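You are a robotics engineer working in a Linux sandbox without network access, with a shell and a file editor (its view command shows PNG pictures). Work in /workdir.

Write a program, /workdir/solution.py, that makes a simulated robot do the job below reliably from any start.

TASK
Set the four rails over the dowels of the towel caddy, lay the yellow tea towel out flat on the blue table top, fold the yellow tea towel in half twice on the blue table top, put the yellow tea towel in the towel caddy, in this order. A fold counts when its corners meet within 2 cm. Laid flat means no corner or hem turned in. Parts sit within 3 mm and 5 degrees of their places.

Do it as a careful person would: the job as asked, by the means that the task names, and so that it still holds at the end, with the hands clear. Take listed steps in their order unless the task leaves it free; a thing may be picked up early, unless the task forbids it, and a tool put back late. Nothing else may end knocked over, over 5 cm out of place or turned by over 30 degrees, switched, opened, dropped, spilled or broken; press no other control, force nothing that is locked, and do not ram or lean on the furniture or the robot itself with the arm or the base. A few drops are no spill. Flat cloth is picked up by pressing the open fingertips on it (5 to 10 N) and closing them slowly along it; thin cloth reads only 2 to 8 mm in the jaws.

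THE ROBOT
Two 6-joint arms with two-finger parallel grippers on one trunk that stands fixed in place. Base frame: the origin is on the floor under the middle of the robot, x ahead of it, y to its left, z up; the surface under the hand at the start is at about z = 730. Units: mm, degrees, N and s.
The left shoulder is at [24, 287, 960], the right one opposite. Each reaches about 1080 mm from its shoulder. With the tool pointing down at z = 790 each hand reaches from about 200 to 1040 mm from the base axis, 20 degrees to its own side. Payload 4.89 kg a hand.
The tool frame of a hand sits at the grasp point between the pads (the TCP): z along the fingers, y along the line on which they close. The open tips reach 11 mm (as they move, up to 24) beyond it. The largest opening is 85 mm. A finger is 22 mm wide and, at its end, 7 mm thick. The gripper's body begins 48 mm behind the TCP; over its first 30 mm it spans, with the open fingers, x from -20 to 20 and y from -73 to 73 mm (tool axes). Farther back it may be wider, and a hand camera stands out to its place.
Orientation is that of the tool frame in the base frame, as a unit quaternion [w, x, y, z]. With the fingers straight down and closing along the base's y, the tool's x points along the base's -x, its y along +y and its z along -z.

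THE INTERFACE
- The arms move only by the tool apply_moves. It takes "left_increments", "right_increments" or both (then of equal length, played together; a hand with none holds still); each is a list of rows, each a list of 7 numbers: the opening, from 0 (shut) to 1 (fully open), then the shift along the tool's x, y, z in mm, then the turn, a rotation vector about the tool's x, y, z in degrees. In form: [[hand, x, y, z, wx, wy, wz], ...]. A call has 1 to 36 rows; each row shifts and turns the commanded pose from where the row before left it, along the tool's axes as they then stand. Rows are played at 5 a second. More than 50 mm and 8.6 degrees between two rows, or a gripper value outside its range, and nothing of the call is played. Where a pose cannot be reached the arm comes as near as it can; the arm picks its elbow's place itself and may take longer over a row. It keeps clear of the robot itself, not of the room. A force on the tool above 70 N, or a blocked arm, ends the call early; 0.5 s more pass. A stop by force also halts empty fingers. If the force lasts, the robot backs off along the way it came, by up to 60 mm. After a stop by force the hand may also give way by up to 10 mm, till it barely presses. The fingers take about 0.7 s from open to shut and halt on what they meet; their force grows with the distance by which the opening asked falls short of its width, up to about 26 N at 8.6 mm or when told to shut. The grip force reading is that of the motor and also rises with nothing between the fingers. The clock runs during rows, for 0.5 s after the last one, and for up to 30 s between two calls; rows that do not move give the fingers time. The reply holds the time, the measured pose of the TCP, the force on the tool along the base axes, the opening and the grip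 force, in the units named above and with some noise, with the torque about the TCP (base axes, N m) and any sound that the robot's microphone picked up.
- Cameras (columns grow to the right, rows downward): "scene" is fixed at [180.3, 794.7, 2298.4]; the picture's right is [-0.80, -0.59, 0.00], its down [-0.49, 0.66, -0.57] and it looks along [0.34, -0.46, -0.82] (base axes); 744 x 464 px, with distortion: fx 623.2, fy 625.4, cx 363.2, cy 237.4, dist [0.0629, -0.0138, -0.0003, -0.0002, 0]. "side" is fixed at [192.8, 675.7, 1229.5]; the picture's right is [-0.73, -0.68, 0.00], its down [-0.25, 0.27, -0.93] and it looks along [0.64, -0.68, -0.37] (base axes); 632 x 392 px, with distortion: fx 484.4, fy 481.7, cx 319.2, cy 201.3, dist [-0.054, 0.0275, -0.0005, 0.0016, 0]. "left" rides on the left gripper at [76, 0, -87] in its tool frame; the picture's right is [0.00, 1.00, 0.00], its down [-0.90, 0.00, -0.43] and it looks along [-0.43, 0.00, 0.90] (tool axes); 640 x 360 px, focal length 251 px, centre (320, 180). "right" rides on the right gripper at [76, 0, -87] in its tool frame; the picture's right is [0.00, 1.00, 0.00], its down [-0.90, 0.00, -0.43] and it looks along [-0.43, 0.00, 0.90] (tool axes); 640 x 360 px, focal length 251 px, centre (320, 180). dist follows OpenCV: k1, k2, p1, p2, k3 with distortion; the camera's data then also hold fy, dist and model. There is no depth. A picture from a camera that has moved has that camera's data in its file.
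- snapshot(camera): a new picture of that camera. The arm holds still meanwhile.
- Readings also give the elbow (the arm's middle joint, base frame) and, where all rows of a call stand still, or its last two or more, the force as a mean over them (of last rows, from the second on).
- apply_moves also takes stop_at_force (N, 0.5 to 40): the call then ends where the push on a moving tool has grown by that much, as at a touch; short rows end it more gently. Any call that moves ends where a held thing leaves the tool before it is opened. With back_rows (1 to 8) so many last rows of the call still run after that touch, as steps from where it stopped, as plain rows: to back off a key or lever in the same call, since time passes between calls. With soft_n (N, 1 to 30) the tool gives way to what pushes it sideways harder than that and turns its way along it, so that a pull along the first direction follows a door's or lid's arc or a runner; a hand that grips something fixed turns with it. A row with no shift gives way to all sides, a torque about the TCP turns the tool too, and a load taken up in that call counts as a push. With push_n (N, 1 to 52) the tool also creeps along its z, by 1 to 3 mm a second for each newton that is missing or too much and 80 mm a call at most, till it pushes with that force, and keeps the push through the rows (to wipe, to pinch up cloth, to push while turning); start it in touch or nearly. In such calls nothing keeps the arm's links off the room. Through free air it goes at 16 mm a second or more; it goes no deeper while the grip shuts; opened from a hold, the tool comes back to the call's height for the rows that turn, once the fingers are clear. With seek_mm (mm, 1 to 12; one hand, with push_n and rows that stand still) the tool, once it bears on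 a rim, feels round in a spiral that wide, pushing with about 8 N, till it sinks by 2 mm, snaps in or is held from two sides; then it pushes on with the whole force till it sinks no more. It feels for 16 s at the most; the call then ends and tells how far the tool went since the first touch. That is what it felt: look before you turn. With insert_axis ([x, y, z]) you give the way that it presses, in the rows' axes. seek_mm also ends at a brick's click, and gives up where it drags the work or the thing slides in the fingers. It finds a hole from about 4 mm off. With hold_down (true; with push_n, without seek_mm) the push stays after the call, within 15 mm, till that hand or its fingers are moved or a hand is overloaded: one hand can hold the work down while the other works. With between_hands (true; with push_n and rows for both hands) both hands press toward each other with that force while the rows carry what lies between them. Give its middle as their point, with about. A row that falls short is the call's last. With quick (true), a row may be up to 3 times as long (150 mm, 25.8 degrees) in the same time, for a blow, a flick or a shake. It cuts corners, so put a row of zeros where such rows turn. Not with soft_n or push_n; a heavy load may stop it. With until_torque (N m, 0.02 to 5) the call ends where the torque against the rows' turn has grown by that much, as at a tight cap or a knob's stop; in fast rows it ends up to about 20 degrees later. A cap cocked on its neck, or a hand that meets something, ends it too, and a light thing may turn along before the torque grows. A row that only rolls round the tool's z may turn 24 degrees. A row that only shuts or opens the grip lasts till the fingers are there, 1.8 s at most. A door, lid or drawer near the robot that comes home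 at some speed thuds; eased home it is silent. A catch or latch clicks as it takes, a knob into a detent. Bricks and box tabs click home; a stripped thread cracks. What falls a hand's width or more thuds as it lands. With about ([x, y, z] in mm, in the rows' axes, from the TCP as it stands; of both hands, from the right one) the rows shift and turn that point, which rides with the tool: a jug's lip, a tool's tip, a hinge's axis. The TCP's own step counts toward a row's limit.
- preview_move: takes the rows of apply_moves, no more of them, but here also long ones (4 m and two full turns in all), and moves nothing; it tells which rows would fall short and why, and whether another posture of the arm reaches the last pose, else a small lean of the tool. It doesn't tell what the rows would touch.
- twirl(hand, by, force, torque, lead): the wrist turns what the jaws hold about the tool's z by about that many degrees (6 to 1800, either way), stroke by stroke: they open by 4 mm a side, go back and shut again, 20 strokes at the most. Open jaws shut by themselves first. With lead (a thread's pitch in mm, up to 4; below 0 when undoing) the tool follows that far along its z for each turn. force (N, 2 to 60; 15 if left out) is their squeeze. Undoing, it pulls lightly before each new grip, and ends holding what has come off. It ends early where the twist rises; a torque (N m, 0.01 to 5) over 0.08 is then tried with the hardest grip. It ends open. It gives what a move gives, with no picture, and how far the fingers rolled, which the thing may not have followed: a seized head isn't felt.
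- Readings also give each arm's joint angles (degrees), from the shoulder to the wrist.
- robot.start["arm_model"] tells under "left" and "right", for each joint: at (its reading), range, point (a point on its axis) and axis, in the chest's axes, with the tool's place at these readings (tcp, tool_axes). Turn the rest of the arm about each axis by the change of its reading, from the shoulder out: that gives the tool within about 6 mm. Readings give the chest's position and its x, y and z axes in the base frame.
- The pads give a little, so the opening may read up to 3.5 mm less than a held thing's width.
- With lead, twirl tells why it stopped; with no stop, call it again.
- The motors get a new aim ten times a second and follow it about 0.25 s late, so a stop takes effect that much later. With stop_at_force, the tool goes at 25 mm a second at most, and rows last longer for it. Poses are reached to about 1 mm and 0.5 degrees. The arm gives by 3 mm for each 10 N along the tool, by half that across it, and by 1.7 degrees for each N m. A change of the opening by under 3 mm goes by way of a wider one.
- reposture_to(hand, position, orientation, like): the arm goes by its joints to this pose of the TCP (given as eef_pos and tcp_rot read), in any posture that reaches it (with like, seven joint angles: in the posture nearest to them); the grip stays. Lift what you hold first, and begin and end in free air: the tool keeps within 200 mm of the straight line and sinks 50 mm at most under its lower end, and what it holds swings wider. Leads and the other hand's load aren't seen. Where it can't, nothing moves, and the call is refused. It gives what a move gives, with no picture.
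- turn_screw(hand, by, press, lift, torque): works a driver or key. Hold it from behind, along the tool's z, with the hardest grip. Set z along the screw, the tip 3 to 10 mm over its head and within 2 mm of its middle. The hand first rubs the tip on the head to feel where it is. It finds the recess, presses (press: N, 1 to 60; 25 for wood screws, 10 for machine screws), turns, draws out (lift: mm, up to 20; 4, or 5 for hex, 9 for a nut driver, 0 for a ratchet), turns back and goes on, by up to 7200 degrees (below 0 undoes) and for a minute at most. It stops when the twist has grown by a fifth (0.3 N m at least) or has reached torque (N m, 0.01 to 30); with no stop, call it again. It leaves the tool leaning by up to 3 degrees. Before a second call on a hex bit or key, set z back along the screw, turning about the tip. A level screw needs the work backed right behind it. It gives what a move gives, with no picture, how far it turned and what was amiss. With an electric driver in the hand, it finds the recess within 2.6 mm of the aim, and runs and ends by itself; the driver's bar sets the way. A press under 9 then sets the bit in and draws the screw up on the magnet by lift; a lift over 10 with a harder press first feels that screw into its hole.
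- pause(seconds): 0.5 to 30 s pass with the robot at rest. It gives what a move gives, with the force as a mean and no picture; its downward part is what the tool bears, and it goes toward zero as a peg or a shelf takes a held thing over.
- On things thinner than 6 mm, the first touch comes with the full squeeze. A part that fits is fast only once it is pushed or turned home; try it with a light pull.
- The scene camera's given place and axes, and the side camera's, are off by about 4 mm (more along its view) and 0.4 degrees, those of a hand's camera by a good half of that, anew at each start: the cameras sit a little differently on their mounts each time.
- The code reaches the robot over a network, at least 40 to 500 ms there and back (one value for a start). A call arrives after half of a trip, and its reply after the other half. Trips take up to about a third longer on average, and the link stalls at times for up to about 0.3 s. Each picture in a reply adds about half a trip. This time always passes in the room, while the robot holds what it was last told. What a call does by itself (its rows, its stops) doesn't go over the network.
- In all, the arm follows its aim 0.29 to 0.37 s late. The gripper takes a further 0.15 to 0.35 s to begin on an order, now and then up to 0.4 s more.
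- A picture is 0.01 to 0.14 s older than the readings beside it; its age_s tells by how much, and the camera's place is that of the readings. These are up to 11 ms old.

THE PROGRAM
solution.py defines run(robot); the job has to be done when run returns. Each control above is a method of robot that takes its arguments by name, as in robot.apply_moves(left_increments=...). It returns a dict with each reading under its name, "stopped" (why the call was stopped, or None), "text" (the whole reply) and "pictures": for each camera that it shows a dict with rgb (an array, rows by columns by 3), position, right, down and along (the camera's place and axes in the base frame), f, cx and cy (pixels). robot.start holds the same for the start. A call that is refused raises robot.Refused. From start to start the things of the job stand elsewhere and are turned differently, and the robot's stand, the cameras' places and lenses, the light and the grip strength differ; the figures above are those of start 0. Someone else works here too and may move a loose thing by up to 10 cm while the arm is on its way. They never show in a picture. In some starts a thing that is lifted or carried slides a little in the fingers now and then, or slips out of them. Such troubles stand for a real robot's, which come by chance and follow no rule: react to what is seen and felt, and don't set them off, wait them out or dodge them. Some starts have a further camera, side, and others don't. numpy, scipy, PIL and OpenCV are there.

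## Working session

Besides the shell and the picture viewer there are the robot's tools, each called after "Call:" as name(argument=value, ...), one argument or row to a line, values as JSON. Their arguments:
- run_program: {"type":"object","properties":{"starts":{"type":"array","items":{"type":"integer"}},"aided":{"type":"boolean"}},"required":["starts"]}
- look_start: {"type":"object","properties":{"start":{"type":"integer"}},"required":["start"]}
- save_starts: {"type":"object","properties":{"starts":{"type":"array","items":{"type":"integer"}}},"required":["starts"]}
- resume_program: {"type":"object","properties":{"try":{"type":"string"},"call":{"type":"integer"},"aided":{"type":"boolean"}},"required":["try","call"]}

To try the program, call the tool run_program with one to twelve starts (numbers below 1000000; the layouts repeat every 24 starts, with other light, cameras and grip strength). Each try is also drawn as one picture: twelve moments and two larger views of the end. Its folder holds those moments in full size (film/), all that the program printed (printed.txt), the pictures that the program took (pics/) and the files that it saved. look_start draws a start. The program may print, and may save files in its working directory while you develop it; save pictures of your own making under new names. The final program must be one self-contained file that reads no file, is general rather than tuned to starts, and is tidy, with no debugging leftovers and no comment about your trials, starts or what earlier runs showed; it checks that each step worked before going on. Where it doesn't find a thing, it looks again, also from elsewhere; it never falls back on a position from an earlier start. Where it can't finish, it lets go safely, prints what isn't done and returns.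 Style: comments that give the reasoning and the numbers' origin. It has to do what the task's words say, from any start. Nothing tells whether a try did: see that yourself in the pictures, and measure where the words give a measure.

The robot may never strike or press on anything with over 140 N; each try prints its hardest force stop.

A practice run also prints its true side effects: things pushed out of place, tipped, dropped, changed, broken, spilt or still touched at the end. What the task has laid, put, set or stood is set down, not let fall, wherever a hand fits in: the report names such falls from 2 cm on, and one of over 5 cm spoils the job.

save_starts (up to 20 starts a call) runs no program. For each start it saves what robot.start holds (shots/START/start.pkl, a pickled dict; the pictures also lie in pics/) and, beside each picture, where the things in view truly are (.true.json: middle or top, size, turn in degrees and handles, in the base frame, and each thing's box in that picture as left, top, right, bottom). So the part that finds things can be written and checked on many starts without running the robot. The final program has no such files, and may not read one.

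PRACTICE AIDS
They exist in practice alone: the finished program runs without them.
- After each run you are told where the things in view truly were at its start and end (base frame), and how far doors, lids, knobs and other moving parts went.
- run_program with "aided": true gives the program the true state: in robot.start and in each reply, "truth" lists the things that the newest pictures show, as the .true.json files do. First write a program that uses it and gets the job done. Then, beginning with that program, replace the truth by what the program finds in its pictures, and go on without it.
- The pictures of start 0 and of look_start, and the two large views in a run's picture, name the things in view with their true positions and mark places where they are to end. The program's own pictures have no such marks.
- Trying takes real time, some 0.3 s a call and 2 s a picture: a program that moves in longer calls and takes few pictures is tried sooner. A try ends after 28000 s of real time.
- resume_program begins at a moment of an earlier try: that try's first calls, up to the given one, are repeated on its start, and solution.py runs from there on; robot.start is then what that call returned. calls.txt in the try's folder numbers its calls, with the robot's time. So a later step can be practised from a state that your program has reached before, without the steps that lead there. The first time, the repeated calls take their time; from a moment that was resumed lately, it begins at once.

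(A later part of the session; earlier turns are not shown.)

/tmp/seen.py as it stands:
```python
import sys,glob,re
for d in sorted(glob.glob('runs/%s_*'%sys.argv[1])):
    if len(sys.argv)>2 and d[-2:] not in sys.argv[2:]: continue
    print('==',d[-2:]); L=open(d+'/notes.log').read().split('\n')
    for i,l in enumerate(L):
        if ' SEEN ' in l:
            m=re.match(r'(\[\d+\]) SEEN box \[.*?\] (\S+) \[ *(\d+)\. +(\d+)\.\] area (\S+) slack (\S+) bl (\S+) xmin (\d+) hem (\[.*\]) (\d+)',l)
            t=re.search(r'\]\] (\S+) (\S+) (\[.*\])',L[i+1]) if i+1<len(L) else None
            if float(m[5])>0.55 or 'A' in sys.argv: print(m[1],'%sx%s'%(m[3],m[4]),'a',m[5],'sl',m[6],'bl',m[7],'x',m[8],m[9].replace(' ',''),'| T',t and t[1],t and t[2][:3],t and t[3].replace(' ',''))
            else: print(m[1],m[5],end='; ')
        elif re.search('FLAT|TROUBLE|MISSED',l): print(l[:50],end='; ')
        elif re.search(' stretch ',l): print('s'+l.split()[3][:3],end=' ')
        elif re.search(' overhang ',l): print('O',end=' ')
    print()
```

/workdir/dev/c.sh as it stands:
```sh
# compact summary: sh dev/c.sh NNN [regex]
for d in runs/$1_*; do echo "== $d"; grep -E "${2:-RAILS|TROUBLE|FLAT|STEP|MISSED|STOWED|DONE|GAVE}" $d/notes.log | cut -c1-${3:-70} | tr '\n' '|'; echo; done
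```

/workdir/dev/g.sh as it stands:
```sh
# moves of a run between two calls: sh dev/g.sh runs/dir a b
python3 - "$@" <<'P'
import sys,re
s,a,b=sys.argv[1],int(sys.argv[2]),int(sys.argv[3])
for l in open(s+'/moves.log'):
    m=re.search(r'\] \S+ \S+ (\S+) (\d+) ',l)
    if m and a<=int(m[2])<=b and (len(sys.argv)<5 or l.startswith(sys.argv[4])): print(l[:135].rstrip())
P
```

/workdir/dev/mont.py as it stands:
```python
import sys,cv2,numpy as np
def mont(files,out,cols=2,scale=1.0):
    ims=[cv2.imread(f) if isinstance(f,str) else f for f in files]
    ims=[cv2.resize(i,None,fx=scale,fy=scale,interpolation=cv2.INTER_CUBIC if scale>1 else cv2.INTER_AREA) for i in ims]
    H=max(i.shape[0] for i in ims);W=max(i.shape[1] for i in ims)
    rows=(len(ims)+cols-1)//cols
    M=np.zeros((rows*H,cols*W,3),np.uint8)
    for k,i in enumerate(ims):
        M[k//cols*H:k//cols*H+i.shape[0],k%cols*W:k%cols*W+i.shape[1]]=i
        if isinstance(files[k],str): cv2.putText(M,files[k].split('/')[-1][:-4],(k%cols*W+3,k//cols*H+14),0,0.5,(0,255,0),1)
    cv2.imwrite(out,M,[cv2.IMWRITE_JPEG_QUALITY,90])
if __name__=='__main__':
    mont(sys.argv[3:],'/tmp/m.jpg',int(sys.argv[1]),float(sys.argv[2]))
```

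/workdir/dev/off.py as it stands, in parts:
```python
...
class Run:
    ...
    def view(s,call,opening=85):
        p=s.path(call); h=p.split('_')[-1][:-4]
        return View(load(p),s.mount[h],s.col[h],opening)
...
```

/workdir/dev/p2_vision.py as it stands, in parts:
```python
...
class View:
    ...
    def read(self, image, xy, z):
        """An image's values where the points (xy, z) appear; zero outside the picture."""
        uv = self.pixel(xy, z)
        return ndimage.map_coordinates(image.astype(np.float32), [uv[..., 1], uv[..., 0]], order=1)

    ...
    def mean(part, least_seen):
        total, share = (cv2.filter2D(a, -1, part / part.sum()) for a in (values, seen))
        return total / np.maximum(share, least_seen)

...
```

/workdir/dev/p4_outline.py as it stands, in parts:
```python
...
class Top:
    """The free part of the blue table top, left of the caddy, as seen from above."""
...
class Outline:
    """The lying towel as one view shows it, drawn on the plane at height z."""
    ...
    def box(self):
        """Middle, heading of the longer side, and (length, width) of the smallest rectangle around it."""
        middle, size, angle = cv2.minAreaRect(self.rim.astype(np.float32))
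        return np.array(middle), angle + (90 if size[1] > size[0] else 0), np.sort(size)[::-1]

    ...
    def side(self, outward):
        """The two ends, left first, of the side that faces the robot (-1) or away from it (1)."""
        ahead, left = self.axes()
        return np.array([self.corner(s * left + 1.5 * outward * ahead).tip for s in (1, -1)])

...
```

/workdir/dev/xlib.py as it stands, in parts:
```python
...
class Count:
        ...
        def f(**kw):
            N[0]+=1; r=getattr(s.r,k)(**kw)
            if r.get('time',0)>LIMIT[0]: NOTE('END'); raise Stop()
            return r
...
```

```bash
cd /workdir && cat > /tmp/stage.py <<'E'
import sys,glob,re,json,numpy as np
np.set_printoptions(suppress=True,linewidth=220)
for d in sorted(sum([glob.glob('runs/%s_*'%a) for a in sys.argv[1:]],[])):
    L=open(d+'/notes.log').read().split('\n')
    idx=[i for i,l in enumerate(L) if 'STEP first_fold' in l]
    if not idx or not any('STOWED' in l for l in L[idx[-1]:]): continue
    T=[(l.split()[2] if not l.split()[2].startswith('[') else '',np.array(json.loads(re.search(r'\[\[.*\]\]',l)[0]))) for l in L[idx[-1]:] if ' TRUE ' in l and '[[' in l]
    print(d[5:])
    # order: corners that were carried in the second fold
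    k=next(i for i,t in enumerate(T) if t[0]=='arc2'); C=T[k][1]
    up=[i for i in range(4) if C[i,2]>800]; low=[i for i in range(4) if C[i,2]<=800]
    if len(up)!=2: continue
    order=[up[0],up[1],up[1]^1,up[0]^1]
    out=[]
    for n,(tag,C) in enumerate(T):
        C=C[order]
        if n<k+2:
            if tag!='arc2': out.append('%s %s %s'%(tag or 'seen',(C[0]-C[1])[:2],(C[3]-C[2])[:2]))
            continue
        m=C[2:].mean(0); mx=max(np.linalg.norm(a-b) for a in C for b in C)
        out.append('\n     %-5s mx %2.0f  %s'%(tag or 'seen',mx,' '.join(str((c-m).round().astype(int)) for c in C)))
    print('   ',' | '.join(out))
E
python3 /tmp/stage.py 052
```

```text
052_start61
    seen [-2 -3] [ -2 -11] | seen [-3  2] [-10   0] | edge [-4  3] [-10   1] | 
     seen  mx 22  [ 8 -6  2] [-14  -2   4] [ 5  0 -2] [-5  0  2] | 
     seen  mx 22  [-8  6  3] [14  2  5] [-5  0 -1] [5 0 1] | 
     edge  mx 16  [-8  6  6] [4 6 8] [-4  0 -4] [4 0 4] | 
     down  mx 13  [1 8 8] [ 2  2 -4] [-1  0  2] [ 1  0 -2] | 
     seen  mx 18  [14  8 -5] [ 2  2 -6] [2 0 3] [-2  0 -3]
052_start62
    seen [-1 -3] [3 2] | seen [-3  1] [ 2 -2] | edge [-2  1] [ 2 -2] | 
     seen  mx 10  [-6 -3  4] [-4 -6  2] [-2  1  2] [ 2 -1 -2] | 
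     seen  mx 10  [8 2 4] [6 6 2] [ 2 -2  2] [-2  2 -2] | 
     edge  mx 18  [ 2  3 12] [2 5 8] [-2 -1  6] [ 2  1 -6] | 
     down  mx  5  [2 2 0] [ 2  4 -2] [0 0 0] [0 0 0] | 
     seen  mx  7  [ 2  1 -5] [ 0  5 -3] [ 0 -1 -1] [0 1 1]
052_start63
    seen [ 1 -1] [0 4] | seen [-1 -1] [4 0] | edge [ 0 -1] [5 0] | 
     seen  mx  9  [ 2 -6  6] [ 2 -4  2] [-2  0  2] [ 2  0 -2] | 
     seen  mx 10  [0 6 7] [-2  4  2] [2 0 1] [-2  0 -1] | 
     edge  mx 16  [-2  6 10] [-2  4  6] [2 0 6] [-2  0 -6] | 
     down  mx 13  [2 8 8] [1 4 6] [ 0  0 -2] [0 0 2] | 
     seen  mx 11  [ 8  4 -5] [ 6  4 -2] [-2  0 -2] [2 0 2]
052_start64
    seen [0 0] [-1 -9] | seen [0 0] [-9  0] | edge [-2  0] [-9  1] | 
     seen  mx 12  [ 8 -4  2] [ 7 -4  6] [ 3 -1 -2] [-3  1  2] | 
     seen  mx 11  [-6  4  2] [-6  4  6] [-4  1 -2] [ 4 -1  2] | 
     edge  mx 11  [-8  4  4] [-6  4  6] [-2  0 -4] [2 0 4] | 
     down  mx 14  [ 2  6 12] [ 2  6 10] [0 0 2] [ 0  0 -2] | 
     seen  mx 15  [12  2 -2] [13  2 -4] [1 2 0] [-1 -2  0]
052_start67
    seen [ 7 -8] [ -3 -11] | seen [-8 -7] [-11   1] | edge [-9 -7] [-11   2] | 
     seen  mx 20  [ 12 -10   0] [ 8 -7  8] [ 4 -1 -2] [-4  1  2] | 
     seen  mx 20  [-10  12   0] [-6  8  6] [-4  2 -2] [ 4 -2  2] | 
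     edge  mx 20  [-12  11   2] [-8  8  8] [-4  1 -5] [ 4 -1  5] | 
     down  mx 22  [ 0 13 14] [ 2 11 12] [0 1 3] [ 0 -1 -3] | 
     seen  mx 19  [14  8 -2] [13  5 -6] [3 1 3] [-3 -1 -3]
052_start68
    seen [0 0] [-1  8] | seen [-1  0] [8 2] | edge [0 0] [8 2] | 
     seen  mx 15  [ 4 -8  9] [-1 -6  5] [-3  0  3] [ 3  0 -3] | 
     seen  mx 14  [0 8 8] [2 6 4] [4 0 2] [-4  0 -2] | 
     edge  mx 19  [-3  8 10] [0 4 7] [2 0 7] [-2  0 -7] | 
     down  mx 13  [2 9 6] [2 5 2] [ 0 -1 -2] [0 1 2] | 
     seen  mx 13  [ 8  5 -6] [ 6  3 -4] [ 0  0 -4] [0 0 4]
052_start70
    seen [-4  6] [-2 -2] | seen [6 3] [-2  1] | edge [2 3] [-2  1] | 
     seen  mx 19  [-6 -4  2] [-7 -8 16] [1 0 0] [-1  0  0] | 
     seen  mx 20  [7 2 2] [ 9  7 16] [-1  1  0] [ 1 -1  0] | 
     edge  mx 25  [6 2 6] [ 6  7 20] [ 0  1 -2] [ 0 -1  2] | 
     down  mx  6  [ 2  2 -4] [ 2  4 -3] [0 0 1] [ 0  0 -1] | 
     seen  mx  6  [-1  2 -3] [ 1  4 -4] [0 0 1] [ 0  0 -1]
052_start73
    seen [ 9 -7] [  0 -11] | seen [-8 -8] [-12  -1] | edge [-8 -8] [-12   0] | 
     seen  mx 19  [ 10 -11   2] [ 2 -5  8] [ 6  0 -2] [-6  0  2] | 
     seen  mx 18  [-8 12  2] [-1  6  6] [-6  0 -2] [6 0 2] | 
     edge  mx 20  [-10  12   2] [-4  6 10] [-4  0 -6] [4 0 6] | 
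     down  mx 25  [ 1 16 14] [ 2  8 10] [-1  0  4] [ 1  0 -4] | 
     seen  mx 22  [14 12  2] [10  4 -2] [2 2 2] [-2 -2 -2]
052_start74
    seen [ 2 -6] [ -2 -13] | seen [-5 -1] [-13   0] | edge [-6 -1] [-12   1] | 
     seen  mx 12  [ 2 -6  4] [ 2 -6  6] [ 6  0 -2] [-6  0  2] | 
     seen  mx 12  [-2  6  4] [0 6 6] [-6  0 -2] [6 0 2] | 
     edge  mx 18  [-4  6  8] [-3  6 11] [-4  0 -6] [4 0 6] | 
     down  mx 13  [2 7 6] [2 6 6] [-2  1  4] [ 2 -1 -4] | 
     seen  mx 14  [ 7  4 -8] [  9   2 -10] [3 2 3] [-3 -2 -3]
052_start75Traceback (most recent call last):
  File "/tmp/stage.py", line 10, in <module>
    k=next(i for i,t in enumerate(T) if t[0]=='arc2'); C=T[k][1]
StopIteration
```

```bash
cd /workdir && sh dev/c.sh 052 "RAILS|TROUBLE|FLAT|MISSED|STOWED|DONE" 60; grep -B7 -A3 "meet the rob" runs/052_start66/notes.log | cut -c1-200; python3 /tmp/seen.py 052 66 70 67 68 77 75| cut -c1-220
```

```text
== runs/052_start61
[145] RAILS 247.7|[248] FLAT 479.1|[330] STOWED -4.8|[340] DONE 703.4|
== runs/052_start62
[127] RAILS 248.5|[236] FLAT 509.6|[318] STOWED -10.5|[328] DONE 746.8|
== runs/052_start63
[137] RAILS 226.1|[245] FLAT 479.9|[330] STOWED -12.3|[340] DONE 714.2|
== runs/052_start64
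[118] RAILS 202.0|[221] FLAT 445.9|[303] STOWED -14.7|[313] DONE 676.8|
== runs/052_start66
[220] RAILS 393.3|[320] FLAT 623.5|[393] TROUBLE left hand out of reach, approached as far as t|[501] FLAT 1060.3|
== runs/052_start67
[118] RAILS 192.8|[207] TROUBLE the fingers did not get all of the near side|[244] FLAT 468.1|[326] STOWED 1.6|[336] DONE 683.3|
== runs/052_start68
[117] RAILS 244.9|[181] TROUBLE the towel has been pulled out of the fingers|[276] FLAT 645.2|[363] STOWED -1.1|[373] DONE 894.0|
== runs/052_start70
[149] RAILS 253.2|[213] TROUBLE stopped in row 8 (right hand): the held thing |[227] TROUBLE left hand out of reach, approached as far as t|[338] FLAT 680.8|[420] STOWED -12.3|[432] DONE 897.5|
== runs/052_start73
[128] RAILS 209.8|[230] FLAT 438.8|[312] STOWED -12.4|[322] DONE 652.8|
== runs/052_start74
[194] RAILS 310.9|[297] FLAT 533.3|[381] STOWED -8.7|[391] DONE 749.4|
== runs/052_start75
[227] RAILS 376.6|[345] FLAT 637.7|[427] STOWED -13.8|[437] DONE 852.8|
== runs/052_start77
[127] RAILS 187.4|[196] TROUBLE the towel is not in the fingers|[215] FLAT 372.2|[297] STOWED -2.9|[307] DONE 584.9|
[378] top 585 101 749
[382] SEEN box [732. 244.] 177.8 [255. 190.] area 0.26 slack 12.8 bl 9.4 xmin 607 hem [179, 176, 252, 246] 3
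[382] TRUE  [[612,164,734],[627,161,736],[619,163,731],[617,164,751]] 0.26 753.0 [18, 15, 10, 20]
[382] STEP stow
[388] ends {'left': 345, 'right': 162}
[388] TRUE edge [[561,169,725],[578,163,734],[569,165,729],[564,167,745]] 0.26 752.0 [20, 20, 10, 17]
[392] overhang 4 6 [2.3, 3.5] [array([0.3, 0.1, 1.6]), array([0.8, 0.3, 3.8])]
[393] TROUBLE left hand out of reach, approached as far as the arm can: row 3 (row 3: the arm would meet the robot's body; s
[403] byrails [784.84816745 -23.23342919  -0.0551988 ]
[407] top 585 101 747
[409] SEEN box [682. 245.] 176.4 [253. 192.] area 0.25 slack 28.0 bl 12.2 xmin 557 hem [180, 169, 246, 227] 11
== 66
[228] 0.21; s556 s429 [283] 497x323 a 0.83 sl 31.1 bl 10.4 x 578 [478,478,319,280] | T 0.83 752 [222,470,286,496]
[292] 498x321 a 0.83 sl 30.3 bl 10.6 x 641 [476,493,320,285] | T 0.82 751 [222,471,286,496]
O [311] 502x305 a 0.83 sl 12.8 bl 9.7 x 576 [489,496,294,291] | T 0.88 739 [315,481,292,489]
[320] 502x364 a 1.0 sl 17.1 bl 10.6 x 599 [491,485,353,359] | T 1.0 739 [357,488,348,489]
[320] FLAT 623.5; [337] 0.5; [346] 0.49; O [366] 0.26; [382] 0.26; O [393] TROUBLE left hand out of reach, approached a; [409] 0.25; s562 s433 [464] 499x359 a 0.96 sl 46.9 bl 36.0 x 573 [426,474,353,340] | T 0.97 751 [31
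[473] 504x359 a 0.96 sl 46.7 bl 33.0 x 602 [419,488,352,344] | T 0.96 752 [313,484,340,441]
O [492] 497x300 a 0.81 sl 17.6 bl 8.9 x 578 [486,491,284,287] | T 0.83 738 [283,487,303,474]
[501] 500x364 a 0.99 sl 17.5 bl 8.6 x 600 [485,485,350,354] | T 0.99 738 [350,489,354,486]
[501] FLAT 1060.3; [518] 0.5; [527] 0.5; 
== 67
[126] 0.23; s517 s402 [181] 496x356 a 0.93 sl 44.0 bl 35.6 x 568 [371,463,353,341] | T 0.95 763 [282,424,315,493]
[190] 500x356 a 0.94 sl 44.2 bl 34.3 x 604 [431,492,352,306] | T 0.93 758 [297,432,313,497]
O [207] TROUBLE the fingers did not get all of the n; [216] 506x354 a 0.95 sl 51.7 bl 37.1 x 592 [441,488,341,338] | T 0.95 753 [331,447,302,493]
O [235] 499x333 a 0.88 sl 33.5 bl 10.2 x 577 [487,496,294,319] | T 0.92 736 [335,487,306,487]
[244] 500x363 a 1.0 sl 16.2 bl 7.5 x 601 [485,489,351,356] | T 0.99 738 [355,488,351,487]
[244] FLAT 468.1; [261] 0.5; [270] 0.5; O [290] 0.26; [306] 0.26; O [326] 0.22; 
== 68
[125] 0.22; s565 s464 [181] TROUBLE the towel has been pulled out of the; s583 s438 [237] 498x326 a 0.88 sl 20.1 bl 12.7 x 574 [470,480,301,317] | T 0.9 764 [281,495,288,465]
[246] 500x327 a 0.89 sl 17.3 bl 13.8 x 640 [474,495,311,317] | T 0.88 763 [279,495,287,467]
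O [267] 495x312 a 0.85 sl 21.3 bl 17.2 x 572 [488,479,288,303] | T 0.88 735 [323,491,302,486]
[276] 498x361 a 1.0 sl 10.1 bl 6.4 x 605 [489,486,350,353] | T 1.0 737 [350,494,354,488]
[276] FLAT 645.2; [293] 0.51; [302] 0.51; O [324] 0.26; [340] 0.26; O [363] 0.22; 
== 70
[157] 0.21; s536 [213] TROUBLE stopped in row 8 (right hand): the h; [227] TROUBLE left hand out of reach, approached a; [241] 0.16; s558 s438 [310] 507x303 a 0.83 sl 15.7 bl 5.3 x 601 [497,486,299,285] | T 0.84 747 [217
O [329] 496x307 a 0.82 sl 22.9 bl 9.3 x 576 [486,492,294,284] | T 0.84 736 [301,486,306,491]
[338] 497x362 a 0.99 sl 10.9 bl 7.5 x 597 [486,489,351,354] | T 1.0 737 [353,491,352,489]
[338] FLAT 680.8; [355] 0.51; [364] 0.5; O [384] 0.25; [400] 0.26; O [420] 0.22; 
== 75
[235] 0.21; s576 s454 [308] 511x320 a 0.88 sl 17.5 bl 8.9 x 580 [497,492,310,305] | T 0.88 747 [254,480,291,495]
[317] 510x321 a 0.87 sl 17.5 bl 6.4 x 641 [489,492,320,302] | T 0.87 747 [251,477,290,496]
O [336] 499x308 a 0.84 sl 14.5 bl 9.7 x 575 [492,495,293,296] | T 0.88 742 [306,490,306,492]
[345] 500x363 a 1.0 sl 12.4 bl 6.4 x 598 [492,489,342,356] | T 0.99 744 [354,492,342,495]
[345] FLAT 637.7; [362] 0.5; [371] 0.5; O [391] 0.26; [407] 0.26; O [427] 0.22; 
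== 77
[135] 0.22; s557 s444 [196] TROUBLE the towel is not in the fingers; [206] 498x358 a 0.96 sl 36.8 bl 20.4 x 565 [484,464,338,345] | T 0.97 742 [341,496,353,481]
[215] 498x360 a 0.98 sl 10.6 bl 6.3 x 599 [477,497,348,354] | T 0.98 742 [352,496,353,476]
[215] FLAT 372.2; [232] 0.51; [241] 0.5; O [261] 0.26; [277] 0.26; O [297] 0.23; 
```

```bash
cd /workdir && sh dev/g.sh runs/052_start66 388 395; echo; sh dev/g.sh runs/052_start70 209 230; grep -E "^\[(19[0-9]|2[0-4][0-9])\]" runs/052_start70/notes.log | cut -c1-170; grep "ends" runs/052_*/notes.log | awk -F'[:,}]' '{print $1,$3,$5,$3-$5}' | awk '$4<200' | tr '\n' ';'
```

```text
left 0.5 [553.3 331.8 723. ] [551.3, 331.6, 723.2] [-0.2, -0.2, -1.0] 74.1 0.0 800.8 389
right 0.7 [553.3 175.3 723. ] [548.2, 182.1, 728.8] [0.2, 0.8, -0.5] 74.0 0.0 800.8 389
left 0.5 [592.3 331.8 725. ] [592.2, 331.1, 724.0] [-0.7, -0.5, -0.2] 74.1 0.0 802.5 390
right 0.3 [592.3 175.3 725. ] [592.5, 174.9, 726.0] [0.0, -0.4, 0.4] 74.0 0.1 802.5 390
left 0.4 [591.3 331.8 774. ] [591.6, 332.4, 774.5] [-0.1, 0.8, -0.1] 74.1 0.1 805.5 391
right 0.3 [591.3 175.3 774. ] [591.7, 173.6, 774.3] [0.1, -0.2, 0.3] 74.0 0.1 805.5 391
left 0.2 [560.3 334.8 751.7] [561.0, 334.5, 752.5] [0.3, 0.1, 1.6] 2.3 37.9 808.3 392
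right 0.3 [560.3 172.3 751.7] [561.7, 171.5, 753.4] [0.8, 0.3, 3.8] 3.5 37.9 808.3 392
left 0.3 [506.  334.5 882.5] [520.9, 336.8, 751.8] [-0.2, -0.7, -0.2] 30.6 0.0 810.1 393
right 0.4 [506.7 171.5 883.4] [505.4, 171.8, 750.5] [-0.4, -0.2, 0.1] 29.6 0.0 810.1 393
left 0.0 [477.1 355.2 798.4] [520.0, 336.6, 753.0] [0.0, 0.2, 0.5] 40.4 0.1 811.7 394
left 0.0 [520.  336.6 930. ] [521.7, 336.3, 929.3] [0.7, -1.3, 0.1] 40.4 0.0 814.4 395

right 0.3 [711.1 282.8 753.6] [712.2, 282.5, 756.2] [0.1, -1.0, 7.1] 1.1 34.7 383.1 209
right 0.4 [712.2 282.5 768.2] [709.7, 282.5, 764.1] [0.0, 0.9, -0.1] 1.1 34.8 384.0 210
left 0.6 [784.7 544.6 952.8] [786.4, 547.9, 947.9] [-1.1, -0.9, -0.3] 2.0 14.8 386.8 211
right 0.5 [781.2 226.6 951.3] [781.8, 226.8, 947.8] [0.1, -0.6, -0.2] 0.9 34.9 386.8 211
left 0.6 [ 764.7  579.6 1172.8] [770.1, 580.7, 1167.2] [0.5, -0.3, 0.0] 2.0 13.8 389.4 212
right 0.5 [ 758.   188.9 1168.9] [759.5, 193.3, 1165.8] [-0.1, -0.3, -0.5] 0.9 34.5 389.4 212
left 0.7 [ 764.7  644.6 1172.8] [770.8, 611.8, 1167.0] [-0.7, 0.3, -0.1] 2.0 14.2 391.5 213 stopped in row 8 (right hand): the held thi
right 0.5 [ 758.   123.9 1168.9] [758.7, 160.0, 1167.1] [-0.7, -1.0, 0.3] 0.0 28.2 391.5 213 stopped in row 8 (right hand): the held th
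left 0.2 [ 764.9  524.6 1082.8] [766.5, 523.6, 1084.2] [-0.5, 0.2, -0.3] 2.0 14.2 393.9 214
right 0.2 [ 758.   244.1 1079. ] [758.4, 246.6, 1077.2] [0.7, 0.5, 0.0] 0.0 28.0 393.9 214
right 0.2 [ 741.3  211.3 1136.4] [743.4, 211.7, 1135.4] [-0.5, -0.2, 0.1] 39.9 0.1 395.9 215
right 0.0 [ 741.3  211.3 1136.4] [743.3, 212.0, 1136.1] [0.5, -0.5, 0.8] 39.9 0.1 396.8 216
right 0.3 [ 560. -430. 1060.] [563.2, -429.8, 1058.0] [0.2, 0.1, -0.3] 39.9 0.2 400.5 217
left 0.4 [ 723.   297.8 1381.4] [722.8, 297.6, 1379.5] [0.0, 0.5, -0.3] 2.0 14.5 403.5 218
right 0.3 [559.2 220.3 976.3] [558.0, 220.5, 976.8] [-1.4, 0.2, -0.1] 84.8 0.0 407.4 219
right 0.2 [632.2 133.2 976.3] [634.1, 132.4, 974.6] [-0.3, 0.2, 0.8] 84.8 0.1 409.8 221
right 0.3 [661.1 307.3 876.1] [660.9, 306.3, 878.7] [0.7, 0.3, -0.2] 84.8 0.2 412.1 223
right 0.2 [702.8 342.3 850.7] [701.5, 342.6, 852.1] [-0.3, -0.2, 0.6] 84.8 0.1 413.8 224
right 0.2 [702.8 342.3 850.7] [701.6, 342.6, 851.9] [-0.7, -0.3, -0.1] 1.5 34.9 415.8 225
left 0.1 [ 764.9  517.4 1072.8] [765.8, 517.2, 1073.0] [-0.1, 0.3, -0.4] 2.0 14.6 419.6 226
right 0.2 [ 748.   190.4 1060.1] [747.8, 190.1, 1059.5] [0.0, 0.0, -0.2] 1.5 34.9 419.6 226
left 0.5 [ 766.3  554.6 1246.9] [765.1, 554.2, 1240.6] [-0.7, -0.1, 0.9] 59.7 0.0 422.4 227
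left 0.2 [ 765.3  572.6 1307.7] [763.8, 554.2, 1242.4] [-0.3, 0.4, -0.6] 60.0 0.2 423.6 228
left 0.1 [ 763.8  554.2 1242.4] [763.6, 554.3, 1242.4] [0.3, 0.3, -0.1] 60.0 0.1 424.5 229
left 0.2 [ 560.  430. 1060.] [557.7, 427.4, 1055.9] [-0.6, 0.3, -0.1] 60.0 0.2 427.7 230
[190] took left 1.2
[193] stretch 600 536.0 [ 0.4 -1.6 -0.2] [0.3 2.8 0.4] [1.2, 1.5]
[194] TRUE diagonal [[776,410,865],[750,78,1074],[736,245,890],[742,630,1080]] 0.28 1120.0 [309, 393, 249, 429]
[199] flap slant 0.95 right [676. 291.] 459 11
[199] TRUE flaps [[621,492,731],[872,108,789],[675,291,731],[918,682,731]] 0.56 827.0 [353, 462, 275, 460]
[204] pinch left [904. 649.] -90 2.0
[210] pinch right [708. 297.] -79 1.1
[213] TROUBLE stopped in row 8 (right hand): the held thing left the tool; the commanded pose is now the measured one
[222] tip [701. 341. 852.] miss 5.9 length 508
[225] took right 1.5
[227] TROUBLE left hand out of reach, approached as far as the arm can: row 6 (row 6: joint 3 at its end (1 is at the should
[241] SEEN box [723. 355.] 70.8 [196. 189.] area 0.16 slack 62.7 bl 53.1 xmin 618 hem [162, 85, 180, 178] 5
[241] TRUE  [[784,401,731],[777,320,731],[751,449,731],[709,435,752]] 0.16 809.0 [85, 81, 132, 49]
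[246] pinch left [670. 383.] 60 3.5
runs/052_start61/notes.log  270  87 183;runs/052_start61/notes.log  244  63 181;runs/052_start62/notes.log  328  150 178;runs/052_start62/notes.log  298  115 183;runs/052_start63/notes.log  259  80 179;runs/052_start63/notes.log  240  56 184;runs/052_start64/notes.log  266  90 176;runs/052_start64/notes.log  241  59 182;runs/052_start66/notes.log  367  186 181;runs/052_start66/notes.log  345  162 183;runs/052_start67/notes.log  363  187 176;runs/052_start67/notes.log  342  156 186;runs/052_start68/notes.log  265  83 182;runs/052_start68/notes.log  237  54 183;runs/052_start70/notes.log  359  180 179;runs/052_start70/notes.log  341  164 177;runs/052_start73/notes.log  360  184 176;runs/052_start73/notes.log  344  158 186;runs/052_start74/notes.log  368  186 182;runs/052_start74/notes.log  340  154 186;runs/052_start75/notes.log  373  194 179;runs/052_start75/notes.log  336  151 185;runs/052_start77/notes.log  362  181 181;runs/052_start77/notes.log  338  155 183;
```

```bash
cd /workdir && python3 - <<'E'
exec(open('/workdir/dev/off.py').read())
ims=[]
for d,c in (('052_start77',215),('052_start75',345),('051_start49',344),('049_start48',528)):
    ims.append(cv2.imread('runs/%s/o%04d.png'%(d,c))[110:400,170:590])
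mont(ims,'/tmp/m.jpg',2,1.7)
E
```

```text
(no output)
```

View /tmp/m.jpg

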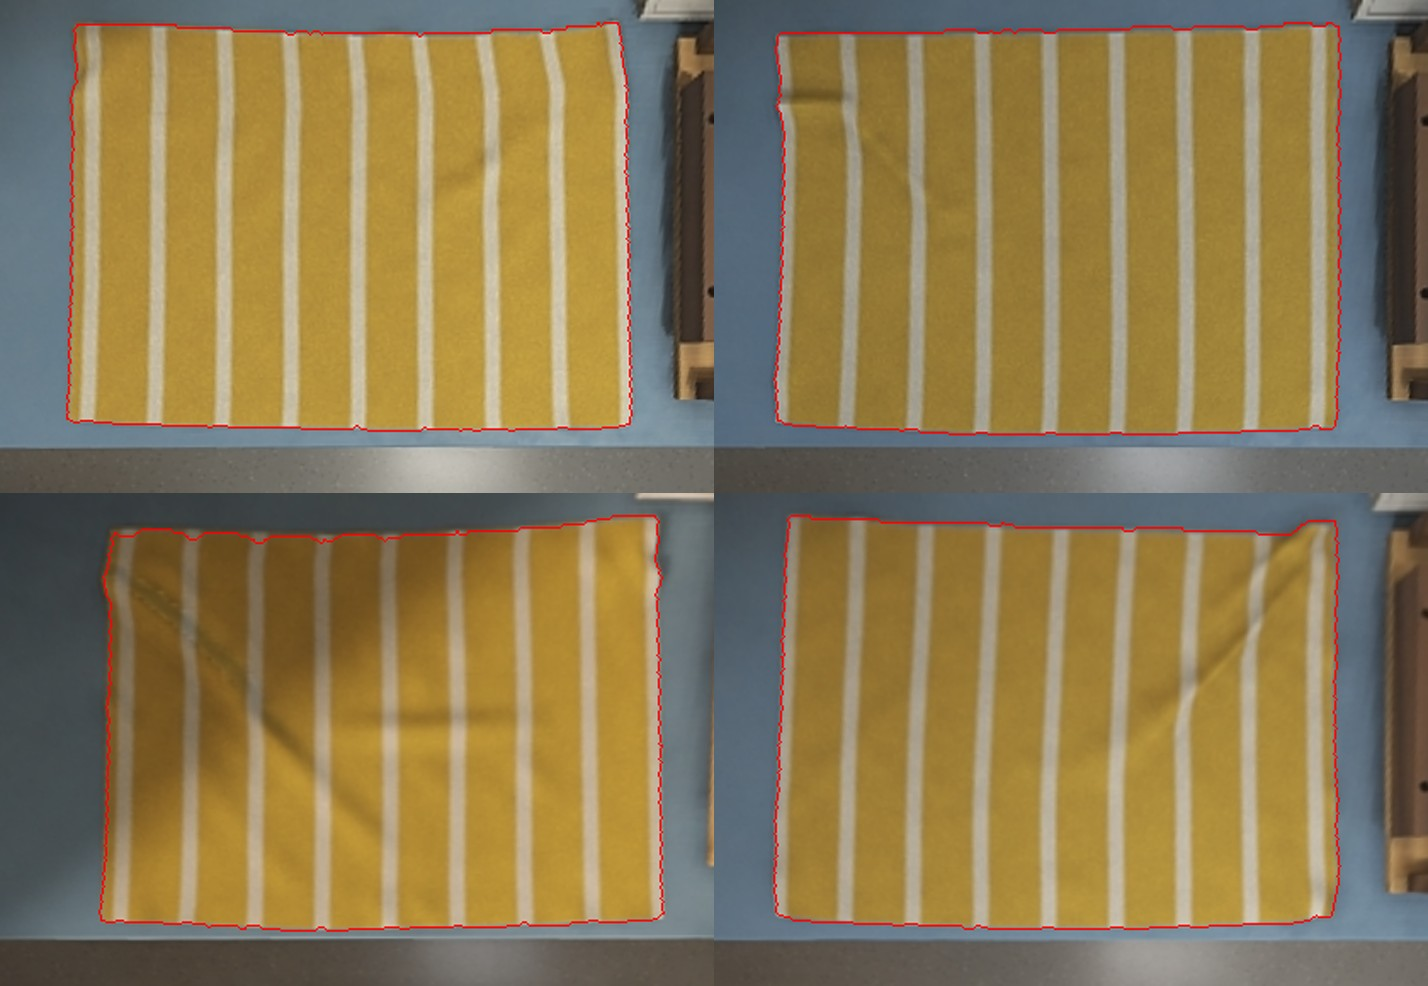

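```bash
cd /workdir && cat > /tmp/st2.py <<'E'
import sys,glob,re,json,numpy as np
np.set_printoptions(suppress=True,linewidth=220)
rows=[]
for d in sorted(sum([glob.glob('runs/%s_*'%a) for a in sys.argv[1:]],[])):
    L=open(d+'/notes.log').read().split('\n')
    for i,l in enumerate(L):
        if 'STEP second_fold' not in l: continue
        S=L[i:i+16]
        def TR(tag): return [np.array(json.loads(re.search(r'\[\[.*\]\]',x)[0])) for x in S if ' TRUE '+tag+' [[' in x]
        try:
            E=TR('edge')[0]; A=TR('arc2')[-1]; F=TR('')[0]
            tip=np.array(re.findall(r'far \[ *([\d.]+) +([\d.]+) *\]',' '.join(S))[0],float)
            ends=[float(v) for v in re.findall(r"ends \{'left': (\d+), 'right': (\d+)",' '.join(S))[0]]
        except Exception as e: continue
        if any('TROUBLE' in x for x in S[:10]): continue
        up=E[:,0]<700; low=~up
        over=np.hypot(585-E[up,0],np.maximum(732-E[up,2],0))
        res=(F[up].mean(0)-F[low].mean(0))[:2]
        rows.append(np.r_[over.mean(),tip-A[low].mean(0)[:2],ends[0]-E[up,1].mean(),res,(F[low]-A[low]).mean(0)[:2],F[up].mean(0)[:2]-tip, E[low,0].mean()])
        print(d[5:],'over',over.round(),'tip-low',(tip-A[low].mean(0)[:2]),'rim-up',ends[0]-E[up,1].mean(),'res',res,'lowmoved',(F[low]-A[low]).mean(0)[:2],'up-tip',F[up].mean(0)[:2]-tip,'far',E[low,0].mean())
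R=np.array(rows); print(R.mean(0).round(1)); print(R.std(0).round(1)); print(np.corrcoef(R.T)[4].round(2))
E
python3 /tmp/st2.py 049 051 052
```

```text
049_start38 over [17. 19.] tip-low [ 2.  -0.5] rim-up 2.5 res [-6.5 -7.5] lowmoved [9. 0.] up-tip [ 0.5 -7. ] far 1057.0
049_start38 over [25. 59.] tip-low [ 3.  -2.5] rim-up 51.5 res [ -63.5 -111.5] lowmoved [-2.5  8. ] up-tip [ -69. -101.] far 1047.5
049_start40 over [23. 21.] tip-low [ 4. -4.] rim-up 3.5 res [ 14.5 -14. ] lowmoved [6. 2.] up-tip [16.5 -8. ] far 1051.0
049_start40 over [24. 23.] tip-low [ 3.  -0.5] rim-up 2.0 res [ 3.5 -9. ] lowmoved [16.5 -1.5] up-tip [ 17. -10.] far 1053.5
049_start41 over [22. 21.] tip-low [ 5.5 -2. ] rim-up 1.0 res [ 6. -9.] lowmoved [3.  0.5] up-tip [ 3.5 -6.5] far 1054.5
049_start44 over [23. 19.] tip-low [ 1. -1.] rim-up 4.0 res [-2.  -6.5] lowmoved [16. -2.] up-tip [13.  -7.5] far 1057.5
049_start44 over [15. 21.] tip-low [ 1.5 -1. ] rim-up 4.0 res [-5.5 -8. ] lowmoved [-6.   1.5] up-tip [-13.   -5.5] far 1059.5
049_start45 over [24. 24.] tip-low [3. 0.] rim-up 0.0 res [ 4.  -0.5] lowmoved [16. -2.] up-tip [17.  -2.5] far 1044.5
049_start47 over [23. 21.] tip-low [5.5 0. ] rim-up 5.0 res [  9. -12.] lowmoved [-2.5  2. ] up-tip [  1. -10.] far 1050.5
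049_start48 over [14. 29.] tip-low [1.5 0. ] rim-up 3.0 res [-0.5 -6.5] lowmoved [4.  0.5] up-tip [ 2. -6.] far 1054.5
051_start49 over [28. 23.] tip-low [2. 1.] rim-up 5.0 res [ 1. -9.] lowmoved [2.5 1. ] up-tip [ 1.5 -9. ] far 1051.0
051_start52 over [21.  7.] tip-low [3.  0.5] rim-up 5.5 res [-11.5  -4. ] lowmoved [-1. -1.] up-tip [-15.5  -5.5] far 1063.0
051_start53 over [19. 13.] tip-low [ 5.5 -2. ] rim-up 5.0 res [ -2.5 -14. ] lowmoved [-1.   3.5] up-tip [-9.  -8.5] far 1057.5
051_start54 over [25. 25.] tip-low [ 1.5 -3. ] rim-up 2.0 res [ 4. -6.] lowmoved [1. 1.] up-tip [ 3.5 -2. ] far 1053.5
051_start55 over [21. 19.] tip-low [ 5. -1.] rim-up 2.5 res [ 0. -7.] lowmoved [3.5 1. ] up-tip [-1.5 -5. ] far 1055.5
051_start56 over [23. 26.] tip-low [ 7.  -4.5] rim-up 7.0 res [ 24.5 -14.5] lowmoved [2. 2.] up-tip [19.5 -8. ] far 1050.0
051_start57 over [23. 22.] tip-low [ 5.  -1.5] rim-up -1.5 res [ 4.  -1.5] lowmoved [4. 1.] up-tip [3. 1.] far 1054.5
051_start59 over [23. 21.] tip-low [-1. -2.] rim-up 2.5 res [  4.5 -10. ] lowmoved [13.5 -1.5] up-tip [19.  -9.5] far 1056.0
051_start60 over [20. 19.] tip-low [ 4.  -0.5] rim-up 4.0 res [ -59.5 -102.5] lowmoved [ 3.5 -1. ] up-tip [ -60. -103.] far 1053.5
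052_start61 over [18. 15.] tip-low [ 5.  -0.5] rim-up 4.5 res [-3.  -4.5] lowmoved [11. -4.] up-tip [ 3. -8.] far 1059.0
052_start62 over [20. 17.] tip-low [ 1. -2.] rim-up 0.5 res [-5.5 -4.5] lowmoved [0.5 0. ] up-tip [-6.  -2.5] far 1060.0
052_start63 over [18. 16.] tip-low [ 1.5 -1. ] rim-up 1.5 res [ 2. -5.] lowmoved [17.5 -2.5] up-tip [18.  -6.5] far 1060.5
052_start64 over [21. 21.] tip-low [3.5 0. ] rim-up -1.0 res [ 7.5 -4. ] lowmoved [9.5 1. ] up-tip [13.5 -3. ] far 1054.5
052_start66 over [21. 20.] tip-low [5.  0.5] rim-up 2.5 res [ 6. -1.] lowmoved [10.5 -3.5] up-tip [11.5 -5. ] far 1054.0
052_start67 over [20. 11.] tip-low [ 6.  -0.5] rim-up 4.5 res [ 9.5 -8.5] lowmoved [2.5 4.5] up-tip [ 6.  -3.5] far 1057.5
052_start68 over [18. 17.] tip-low [4.  0.5] rim-up 4.0 res [ 1.5 -7. ] lowmoved [2. 1.] up-tip [-0.5 -6.5] far 1061.0
052_start70 over [13. 19.] tip-low [ 0.5 -1. ] rim-up 2.5 res [-6.5 -5.5] lowmoved [-4.5  1.5] up-tip [-11.5  -3. ] far 1061.0
052_start73 over [25. 17.] tip-low [4.  0.5] rim-up 4.0 res [ 6. -8.] lowmoved [2.5 1.5] up-tip [ 4.5 -7. ] far 1053.0
052_start74 over [20. 15.] tip-low [ 6.5 -1.5] rim-up 1.5 res [ 2. -6.] lowmoved [7. 2.] up-tip [ 2.5 -2.5] far 1061.0
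052_start77 over [22. 20.] tip-low [-3.  2.] rim-up 3.5 res [-12.5  -5.5] lowmoved [0.  2.5] up-tip [-9.5 -5. ] far 1056.5
[  20.9    3.2   -0.9    4.6   -2.3  -13.8    4.9    0.6   -0.6  -12.2 1055.4]
[ 4.9  2.3  1.4  8.9 17.4 25.2  6.4  2.4 19.7 24.1  4.2]
[-0.39  0.21 -0.11 -0.65  1.    0.88  0.24 -0.25  0.94  0.9   0.05]
```

```bash
cd /workdir && cat > /tmp/st3.py <<'E'
exec(open('/workdir/dev/off.py').read())
rows=[]
for d in sorted(sum([glob.glob('runs/%s_*'%a) for a in sys.argv[1:]],[])):
    r=Run(d); L=r.notes; top=None
    for i,l in enumerate(L):
        if ' top ' in l:
            c=int(l[1:l.index(']')]); n,ri,le=map(float,l.split()[2:5]); tc=(c,ri)
        if 'STEP second_fold' not in l: continue
        S=L[i:i+16]; c=int(l[1:l.index(']')])
        def TR(tag,S=S): return [np.array(json.loads(re.search(r'\[\[.*\]\]',x)[0])) for x in S if ' TRUE '+tag+' [[' in x]
        try: B=TR('',L[i-1:i])[0]; E=TR('edge')[0]; F=TR('')[0]
        except Exception as e: continue
        if any('TROUBLE' in x for x in S[:10]): continue
        up=E[:,0]<700; low=~up
        res=(F[up].mean(0)-F[low].mean(0))[:2]
        if abs(res[0])>40: continue
        top=Top(r.view(tc[0]),np.array([785,tc[1]+320]),tc[1]); o=Outline(r.view(c),top)
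        near,far=o.side(-1),o.side(1); m,ang,size=o.box()
        cmd=top.near-21-near[:,0].mean(); act=(E[low]-B[low])[:,0].mean()
        c2=int(re.search(r'\[(\d+)\] ends',' '.join(S))[1]); v=r.view(c2); o2=Outline(v,top)
        c3=int(re.search(r'\[(\d+)\] SEEN',' '.join(S))[1]); o3=Outline(r.view(c3),top)
        gap=max(np.linalg.norm((a-b)[:2]) for a in F for b in F)
        rows.append([res[0],top.near-585,near[0,0]-B[up,0].mean(),near[1,0]-near[0,0],act-cmd,E[low,0].mean()-1055,(B[low,0]-B[up,0].mean()).mean()-490,m[0]-(B[:,0].mean()),o2.rim[:,0].min()-top.near,gap,*(o3.box()[2]-[248,178])])
        print(d[5:],np.round(rows[-1],1))
R=np.array(rows); print('res edge nearerr skew slip far len miderr over gap boxl boxw'); print(R.mean(0).round(1)); print(R.std(0).round(1)); print(np.corrcoef(R.T)[0].round(2)); print(np.corrcoef(R.T)[5].round(2)); print(np.corrcoef(R.T)[9].round(2))
np.save('/tmp/R.npy',R)
E
python3 /tmp/st3.py 049 051 052
```

```text
049_start38 [-6.5 -1.   0.  13.5 16.2  2.  -5.5  8.4 -7.5 18.   2.5  6.5]
049_start40 [ 14.5  -0.2  -3.2  15.    7.   -4.   -5.5   8.4 -19.5  26.2   7.   15.5]
049_start40 [  3.5   0.7   0.2   9.    4.5  -1.5  -1.    3.8 -16.5  12.2   4.9  10. ]
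049_start41 [  6.   -1.   -2.    6.    8.   -0.5  -5.5   6.5 -19.5  15.6   3.6  13.8]
049_start44 [ -2.   -0.3  -1.8   4.5   8.8   2.5  -4.5   4.3 -12.    8.    3.2  10.2]
049_start44 [ -5.5  -0.6  -1.1   4.5  14.8   4.5  -7.5   6.3 -18.   11.4   4.4  12.7]
049_start45 [  4.    0.4  -3.1  13.5   8.8 -10.5 -15.   14.6 -22.5   7.3   3.9   9. ]
049_start47 [  9.   -0.6  -1.6  13.5   5.8  -4.5  -3.5   4.3 -21.   19.4   4.8  14.6]
049_start48 [ -0.5  -0.8  -1.8   7.5   5.8  -0.5  -2.5   3.  -13.5  10.    4.   12.5]
051_start49 [  1.   -1.1   2.9   9.   10.5  -4.   -5.    5.1 -12.   15.3   1.4  10.6]
051_start52 [-11.5  -1.   -9.    9.   10.    8.   -4.5  -0.4 -18.   16.5   6.7   7.9]
051_start53 [ -2.5  -0.   -4.5  16.5  11.8   2.5  -4.5   6.6 -18.   22.4   3.2  12.4]
051_start54 [  4.    1.    1.5   7.5   3.8  -1.5   0.    7.4 -13.5  10.8   5.4  10.4]
051_start55 [  0.   -0.   -2.5  13.5   7.8   0.5  -2.    7.7 -19.5  10.2   1.   12.5]
051_start56 [ 24.5   1.    2.5  15.    8.5  -5.   -3.5   6.4 -18.   34.7   9.4  13.8]
051_start57 [  4.    0.4  -1.1   9.    8.   -0.5  -4.5   5.  -22.5   9.2   0.3   6.6]
051_start59 [  4.5  -2.8  -1.3   4.5   7.8   1.   -2.    2.6 -12.   12.5   6.8  10.3]
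052_start61 [ -3.   -0.7  -3.7  10.5  19.8   4.  -12.5   8.3 -16.5  22.4   7.   10.4]
052_start62 [ -5.5  -0.6  -2.1   6.    8.    5.   -0.5   3.7 -10.5   8.2   1.   12.5]
052_start63 [  2.    7.4   1.9   7.5   5.2   5.5  -0.5   7.6 -15.    7.2   1.6   9.7]
052_start64 [  7.5  -0.3  -0.3  10.5  14.2  -0.5  -8.5   7.7 -21.   12.1   5.5   8. ]
052_start66 [  6.   -0.5  -1.   15.   14.   -1.   -7.    4.8 -19.5  13.2   5.6   8.4]
052_start67 [  9.5   1.   -3.5  10.5   7.8   2.5  -3.5   6.9 -19.5  19.4   4.6   8.6]
052_start68 [  1.5   5.    0.5   4.5   7.2   6.   -2.5   5.3 -12.   10.6   2.5   8. ]
052_start70 [ -6.5  -1.   -3.   15.   13.5   6.   -1.    2.5 -15.   10.6   2.4   9.5]
052_start73 [  6.   -1.   -4.   18.    9.   -2.   -4.    6.8 -21.   18.6   6.   15.6]
052_start74 [  2.   -0.1  -4.1   6.    6.    6.    0.    2.4 -19.5  11.    4.   15.5]
052_start77 [-12.5  -1.   -1.5  12.    8.    1.5   0.    2.9 -12.   24.1   1.6   9.8]
res edge nearerr skew slip far len miderr over gap boxl boxw
[  1.9   0.1  -1.7  10.2   9.3   0.8  -4.2   5.7 -16.6  14.9   4.1  10.9]
[7.5 1.9 2.4 4.  3.7 4.1 3.5 2.8 3.9 6.5 2.2 2.6]
[ 1.    0.17  0.36  0.24 -0.3  -0.61 -0.1   0.35 -0.46  0.38  0.52  0.35]
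[-0.61  0.19 -0.31 -0.42  0.21  1.    0.39 -0.55  0.36 -0.23 -0.24 -0.2 ]
[ 0.38 -0.2  -0.05  0.54  0.18 -0.23 -0.08  0.05 -0.11  1.    0.55  0.32]
```

```bash
cd /workdir && cat > /tmp/st4.py <<'E'
import sys,glob,re,json,numpy as np
np.set_printoptions(suppress=True,linewidth=220)
A=[];B=[];far=[];farB=[]
for d in sorted(sum([glob.glob('runs/%s_*'%a) for a in sys.argv[1:]],[])):
    L=open(d+'/notes.log').read().split('\n')
    for i,l in enumerate(L):
        if 'STEP second_fold' not in l: continue
        S=L[i:i+40]
        def TR(tag,S=S): return [np.array(json.loads(re.search(r'\[\[.*\]\]',x)[0]),float) for x in S if ' TRUE '+tag+' [[' in x]
        try: E=TR('edge')[0]; F=TR('')[0]
        except Exception: continue
        if any('TROUBLE' in x for x in S[:10]) or d[5:] in('051_start56','051_start53','049_start40'): continue
        up=E[:,0]<700; o=np.r_[np.where(up)[0],np.where(~up)[0]]
        if abs(F[up].mean(0)-F[~up].mean(0))[0]>40: continue
        A.append(F[o]); far.append(E[~up,0].mean())
        k=[j for j,x in enumerate(S) if 'STOWED' in x]
        if k and not any('TROUBLE' in x for x in S[:k[0]]) and '[[' in S[k[0]-1]: B.append(TR('',S[k[0]-1:k[0]])[0][o]); farB.append(far[-1])
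def gaps(X,s,comp=0,f=None):
    out=[]
    for n,F in enumerate(X):
        G=F.copy(); G[:2,:2]+=s; 
        if comp: G[:2,0]+=comp*(f[n]-1056)
        out.append(max(np.linalg.norm(a-b) for a in G for b in G))
    return np.sort(out).round().astype(int)
for s in ((0,0),(0,6),(-2,6),(-4,6)):
    print(s,gaps(A,s),gaps(B,s))
print(gaps(A,(-2,6),1,far),gaps(B,(-2,6),1,farB))
print([(F[:2].mean(0)-F[2:].mean(0)).round().tolist() for F in B])
E
python3 /tmp/st4.py 049 051 052
```

```text
(0, 0) [ 9  9  9  9 10 12 12 12 12 14 15 16 16 16 16 19 19 19 20 20 21 22 25 27] [ 6  7 11 12 12 12 13 13 14 15 15 17 18 19 22]
(0, 6) [ 5  8  8  9 10 10 10 11 11 11 12 12 13 14 15 16 17 17 18 18 22 22 25 25] [10 12 13 13 14 16 16 16 17 17 18 21 21 23 26]
(-2, 6) [ 6  7  8  9  9  9  9 11 11 12 12 12 12 14 15 15 16 16 19 19 22 22 27 27] [10 13 13 15 15 15 15 15 15 16 17 20 20 21 25]
(-4, 6) [ 6  8  8  9  9  9 10 11 11 12 12 13 13 13 13 14 17 17 20 21 22 24 28 29] [11 13 13 13 14 14 15 15 16 17 17 19 19 20 24]
[ 6  6  8  8  9  9  9 10 11 11 12 13 13 13 14 15 16 16 17 17 22 22 26 26] [11 12 14 14 14 14 14 16 17 18 19 20 22 22 23]
[[4.0, 7.0, -5.0], [-6.0, 2.0, -4.0], [7.0, 6.0, -4.0], [10.0, 8.0, -8.0], [12.0, 2.0, -5.0], [8.0, 4.0, -6.0], [1.0, 3.0, -4.0], [8.0, 4.0, -4.0], [12.0, 2.0, -2.0], [14.0, 6.0, -4.0], [7.0, 4.0, -4.0], [0.0, 3.0, -4.0], [12.0, 8.0, 0.0], [8.0, 3.0, -9.0], [-3.0, 2.0, -7.0]]
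```

```bash
cd /workdir && sed -i 's/print(s,gaps(A,s),gaps(B,s))/print(s,gaps(A,s),gaps(B,(s[0],-s[1])))/; s/gaps(B,(-2,6),1,farB)/gaps(B,(-2,-6),1,farB)/' /tmp/st4.py && cat >> /tmp/st4.py <<'E'
for F in A:
    if gaps([F],(-2,6))[0]>17: print((F-F[2:].mean(0)).round().tolist())
E
python3 /tmp/st4.py 049 051 052
```

```text
(0, 0) [ 9  9  9  9 10 12 12 12 12 14 15 16 16 16 16 19 19 19 20 20 21 22 25 27] [ 6  7 11 12 12 12 13 13 14 15 15 17 18 19 22]
(0, 6) [ 5  8  8  9 10 10 10 11 11 11 12 12 13 14 15 16 17 17 18 18 22 22 25 25] [ 6  9  9 11 11 12 13 14 14 15 16 16 16 17 18]
(-2, 6) [ 6  7  8  9  9  9  9 11 11 12 12 12 12 14 15 15 16 16 19 19 22 22 27 27] [ 6  8  9  9 10 11 13 13 14 15 15 15 15 16 17]
(-4, 6) [ 6  8  8  9  9  9 10 11 11 12 12 13 13 13 13 14 17 17 20 21 22 24 28 29] [ 6  8  8  9  9 10 11 11 13 13 14 14 15 17 17]
[ 6  6  8  8  9  9  9 10 11 11 12 13 13 13 14 15 16 16 17 17 22 22 26 26] [ 6  7  9 10 10 11 12 13 14 14 14 15 17 17 17]
[[4.0, 7.0, -5.0], [-6.0, 2.0, -4.0], [7.0, 6.0, -4.0], [10.0, 8.0, -8.0], [12.0, 2.0, -5.0], [8.0, 4.0, -6.0], [1.0, 3.0, -4.0], [8.0, 4.0, -4.0], [12.0, 2.0, -2.0], [14.0, 6.0, -4.0], [7.0, 4.0, -4.0], [0.0, 3.0, -4.0], [12.0, 8.0, 0.0], [8.0, 3.0, -9.0], [-3.0, 2.0, -7.0]]
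[[0.0, -6.0, 6.0], [-13.0, -10.0, 19.0], [-2.0, -0.0, 1.0], [2.0, 0.0, -1.0]]
[[-10.0, -6.0, 13.0], [-13.0, -2.0, 4.0], [-3.0, -2.0, -1.0], [3.0, 2.0, 1.0]]
[[8.0, -6.0, 2.0], [-14.0, -2.0, 4.0], [-5.0, 0.0, 2.0], [5.0, -0.0, -2.0]]
[[8.0, -1.0, 2.0], [4.0, -1.0, 18.0], [-4.0, 1.0, 2.0], [4.0, -1.0, -2.0]]
[[-6.0, -4.0, 2.0], [-7.0, -8.0, 16.0], [-1.0, 0.0, 0.0], [1.0, -0.0, -0.0]]
[[-3.0, -6.0, 3.0], [-22.0, -6.0, 6.0], [-2.0, 4.0, 0.0], [2.0, -4.0, 0.0]]
```

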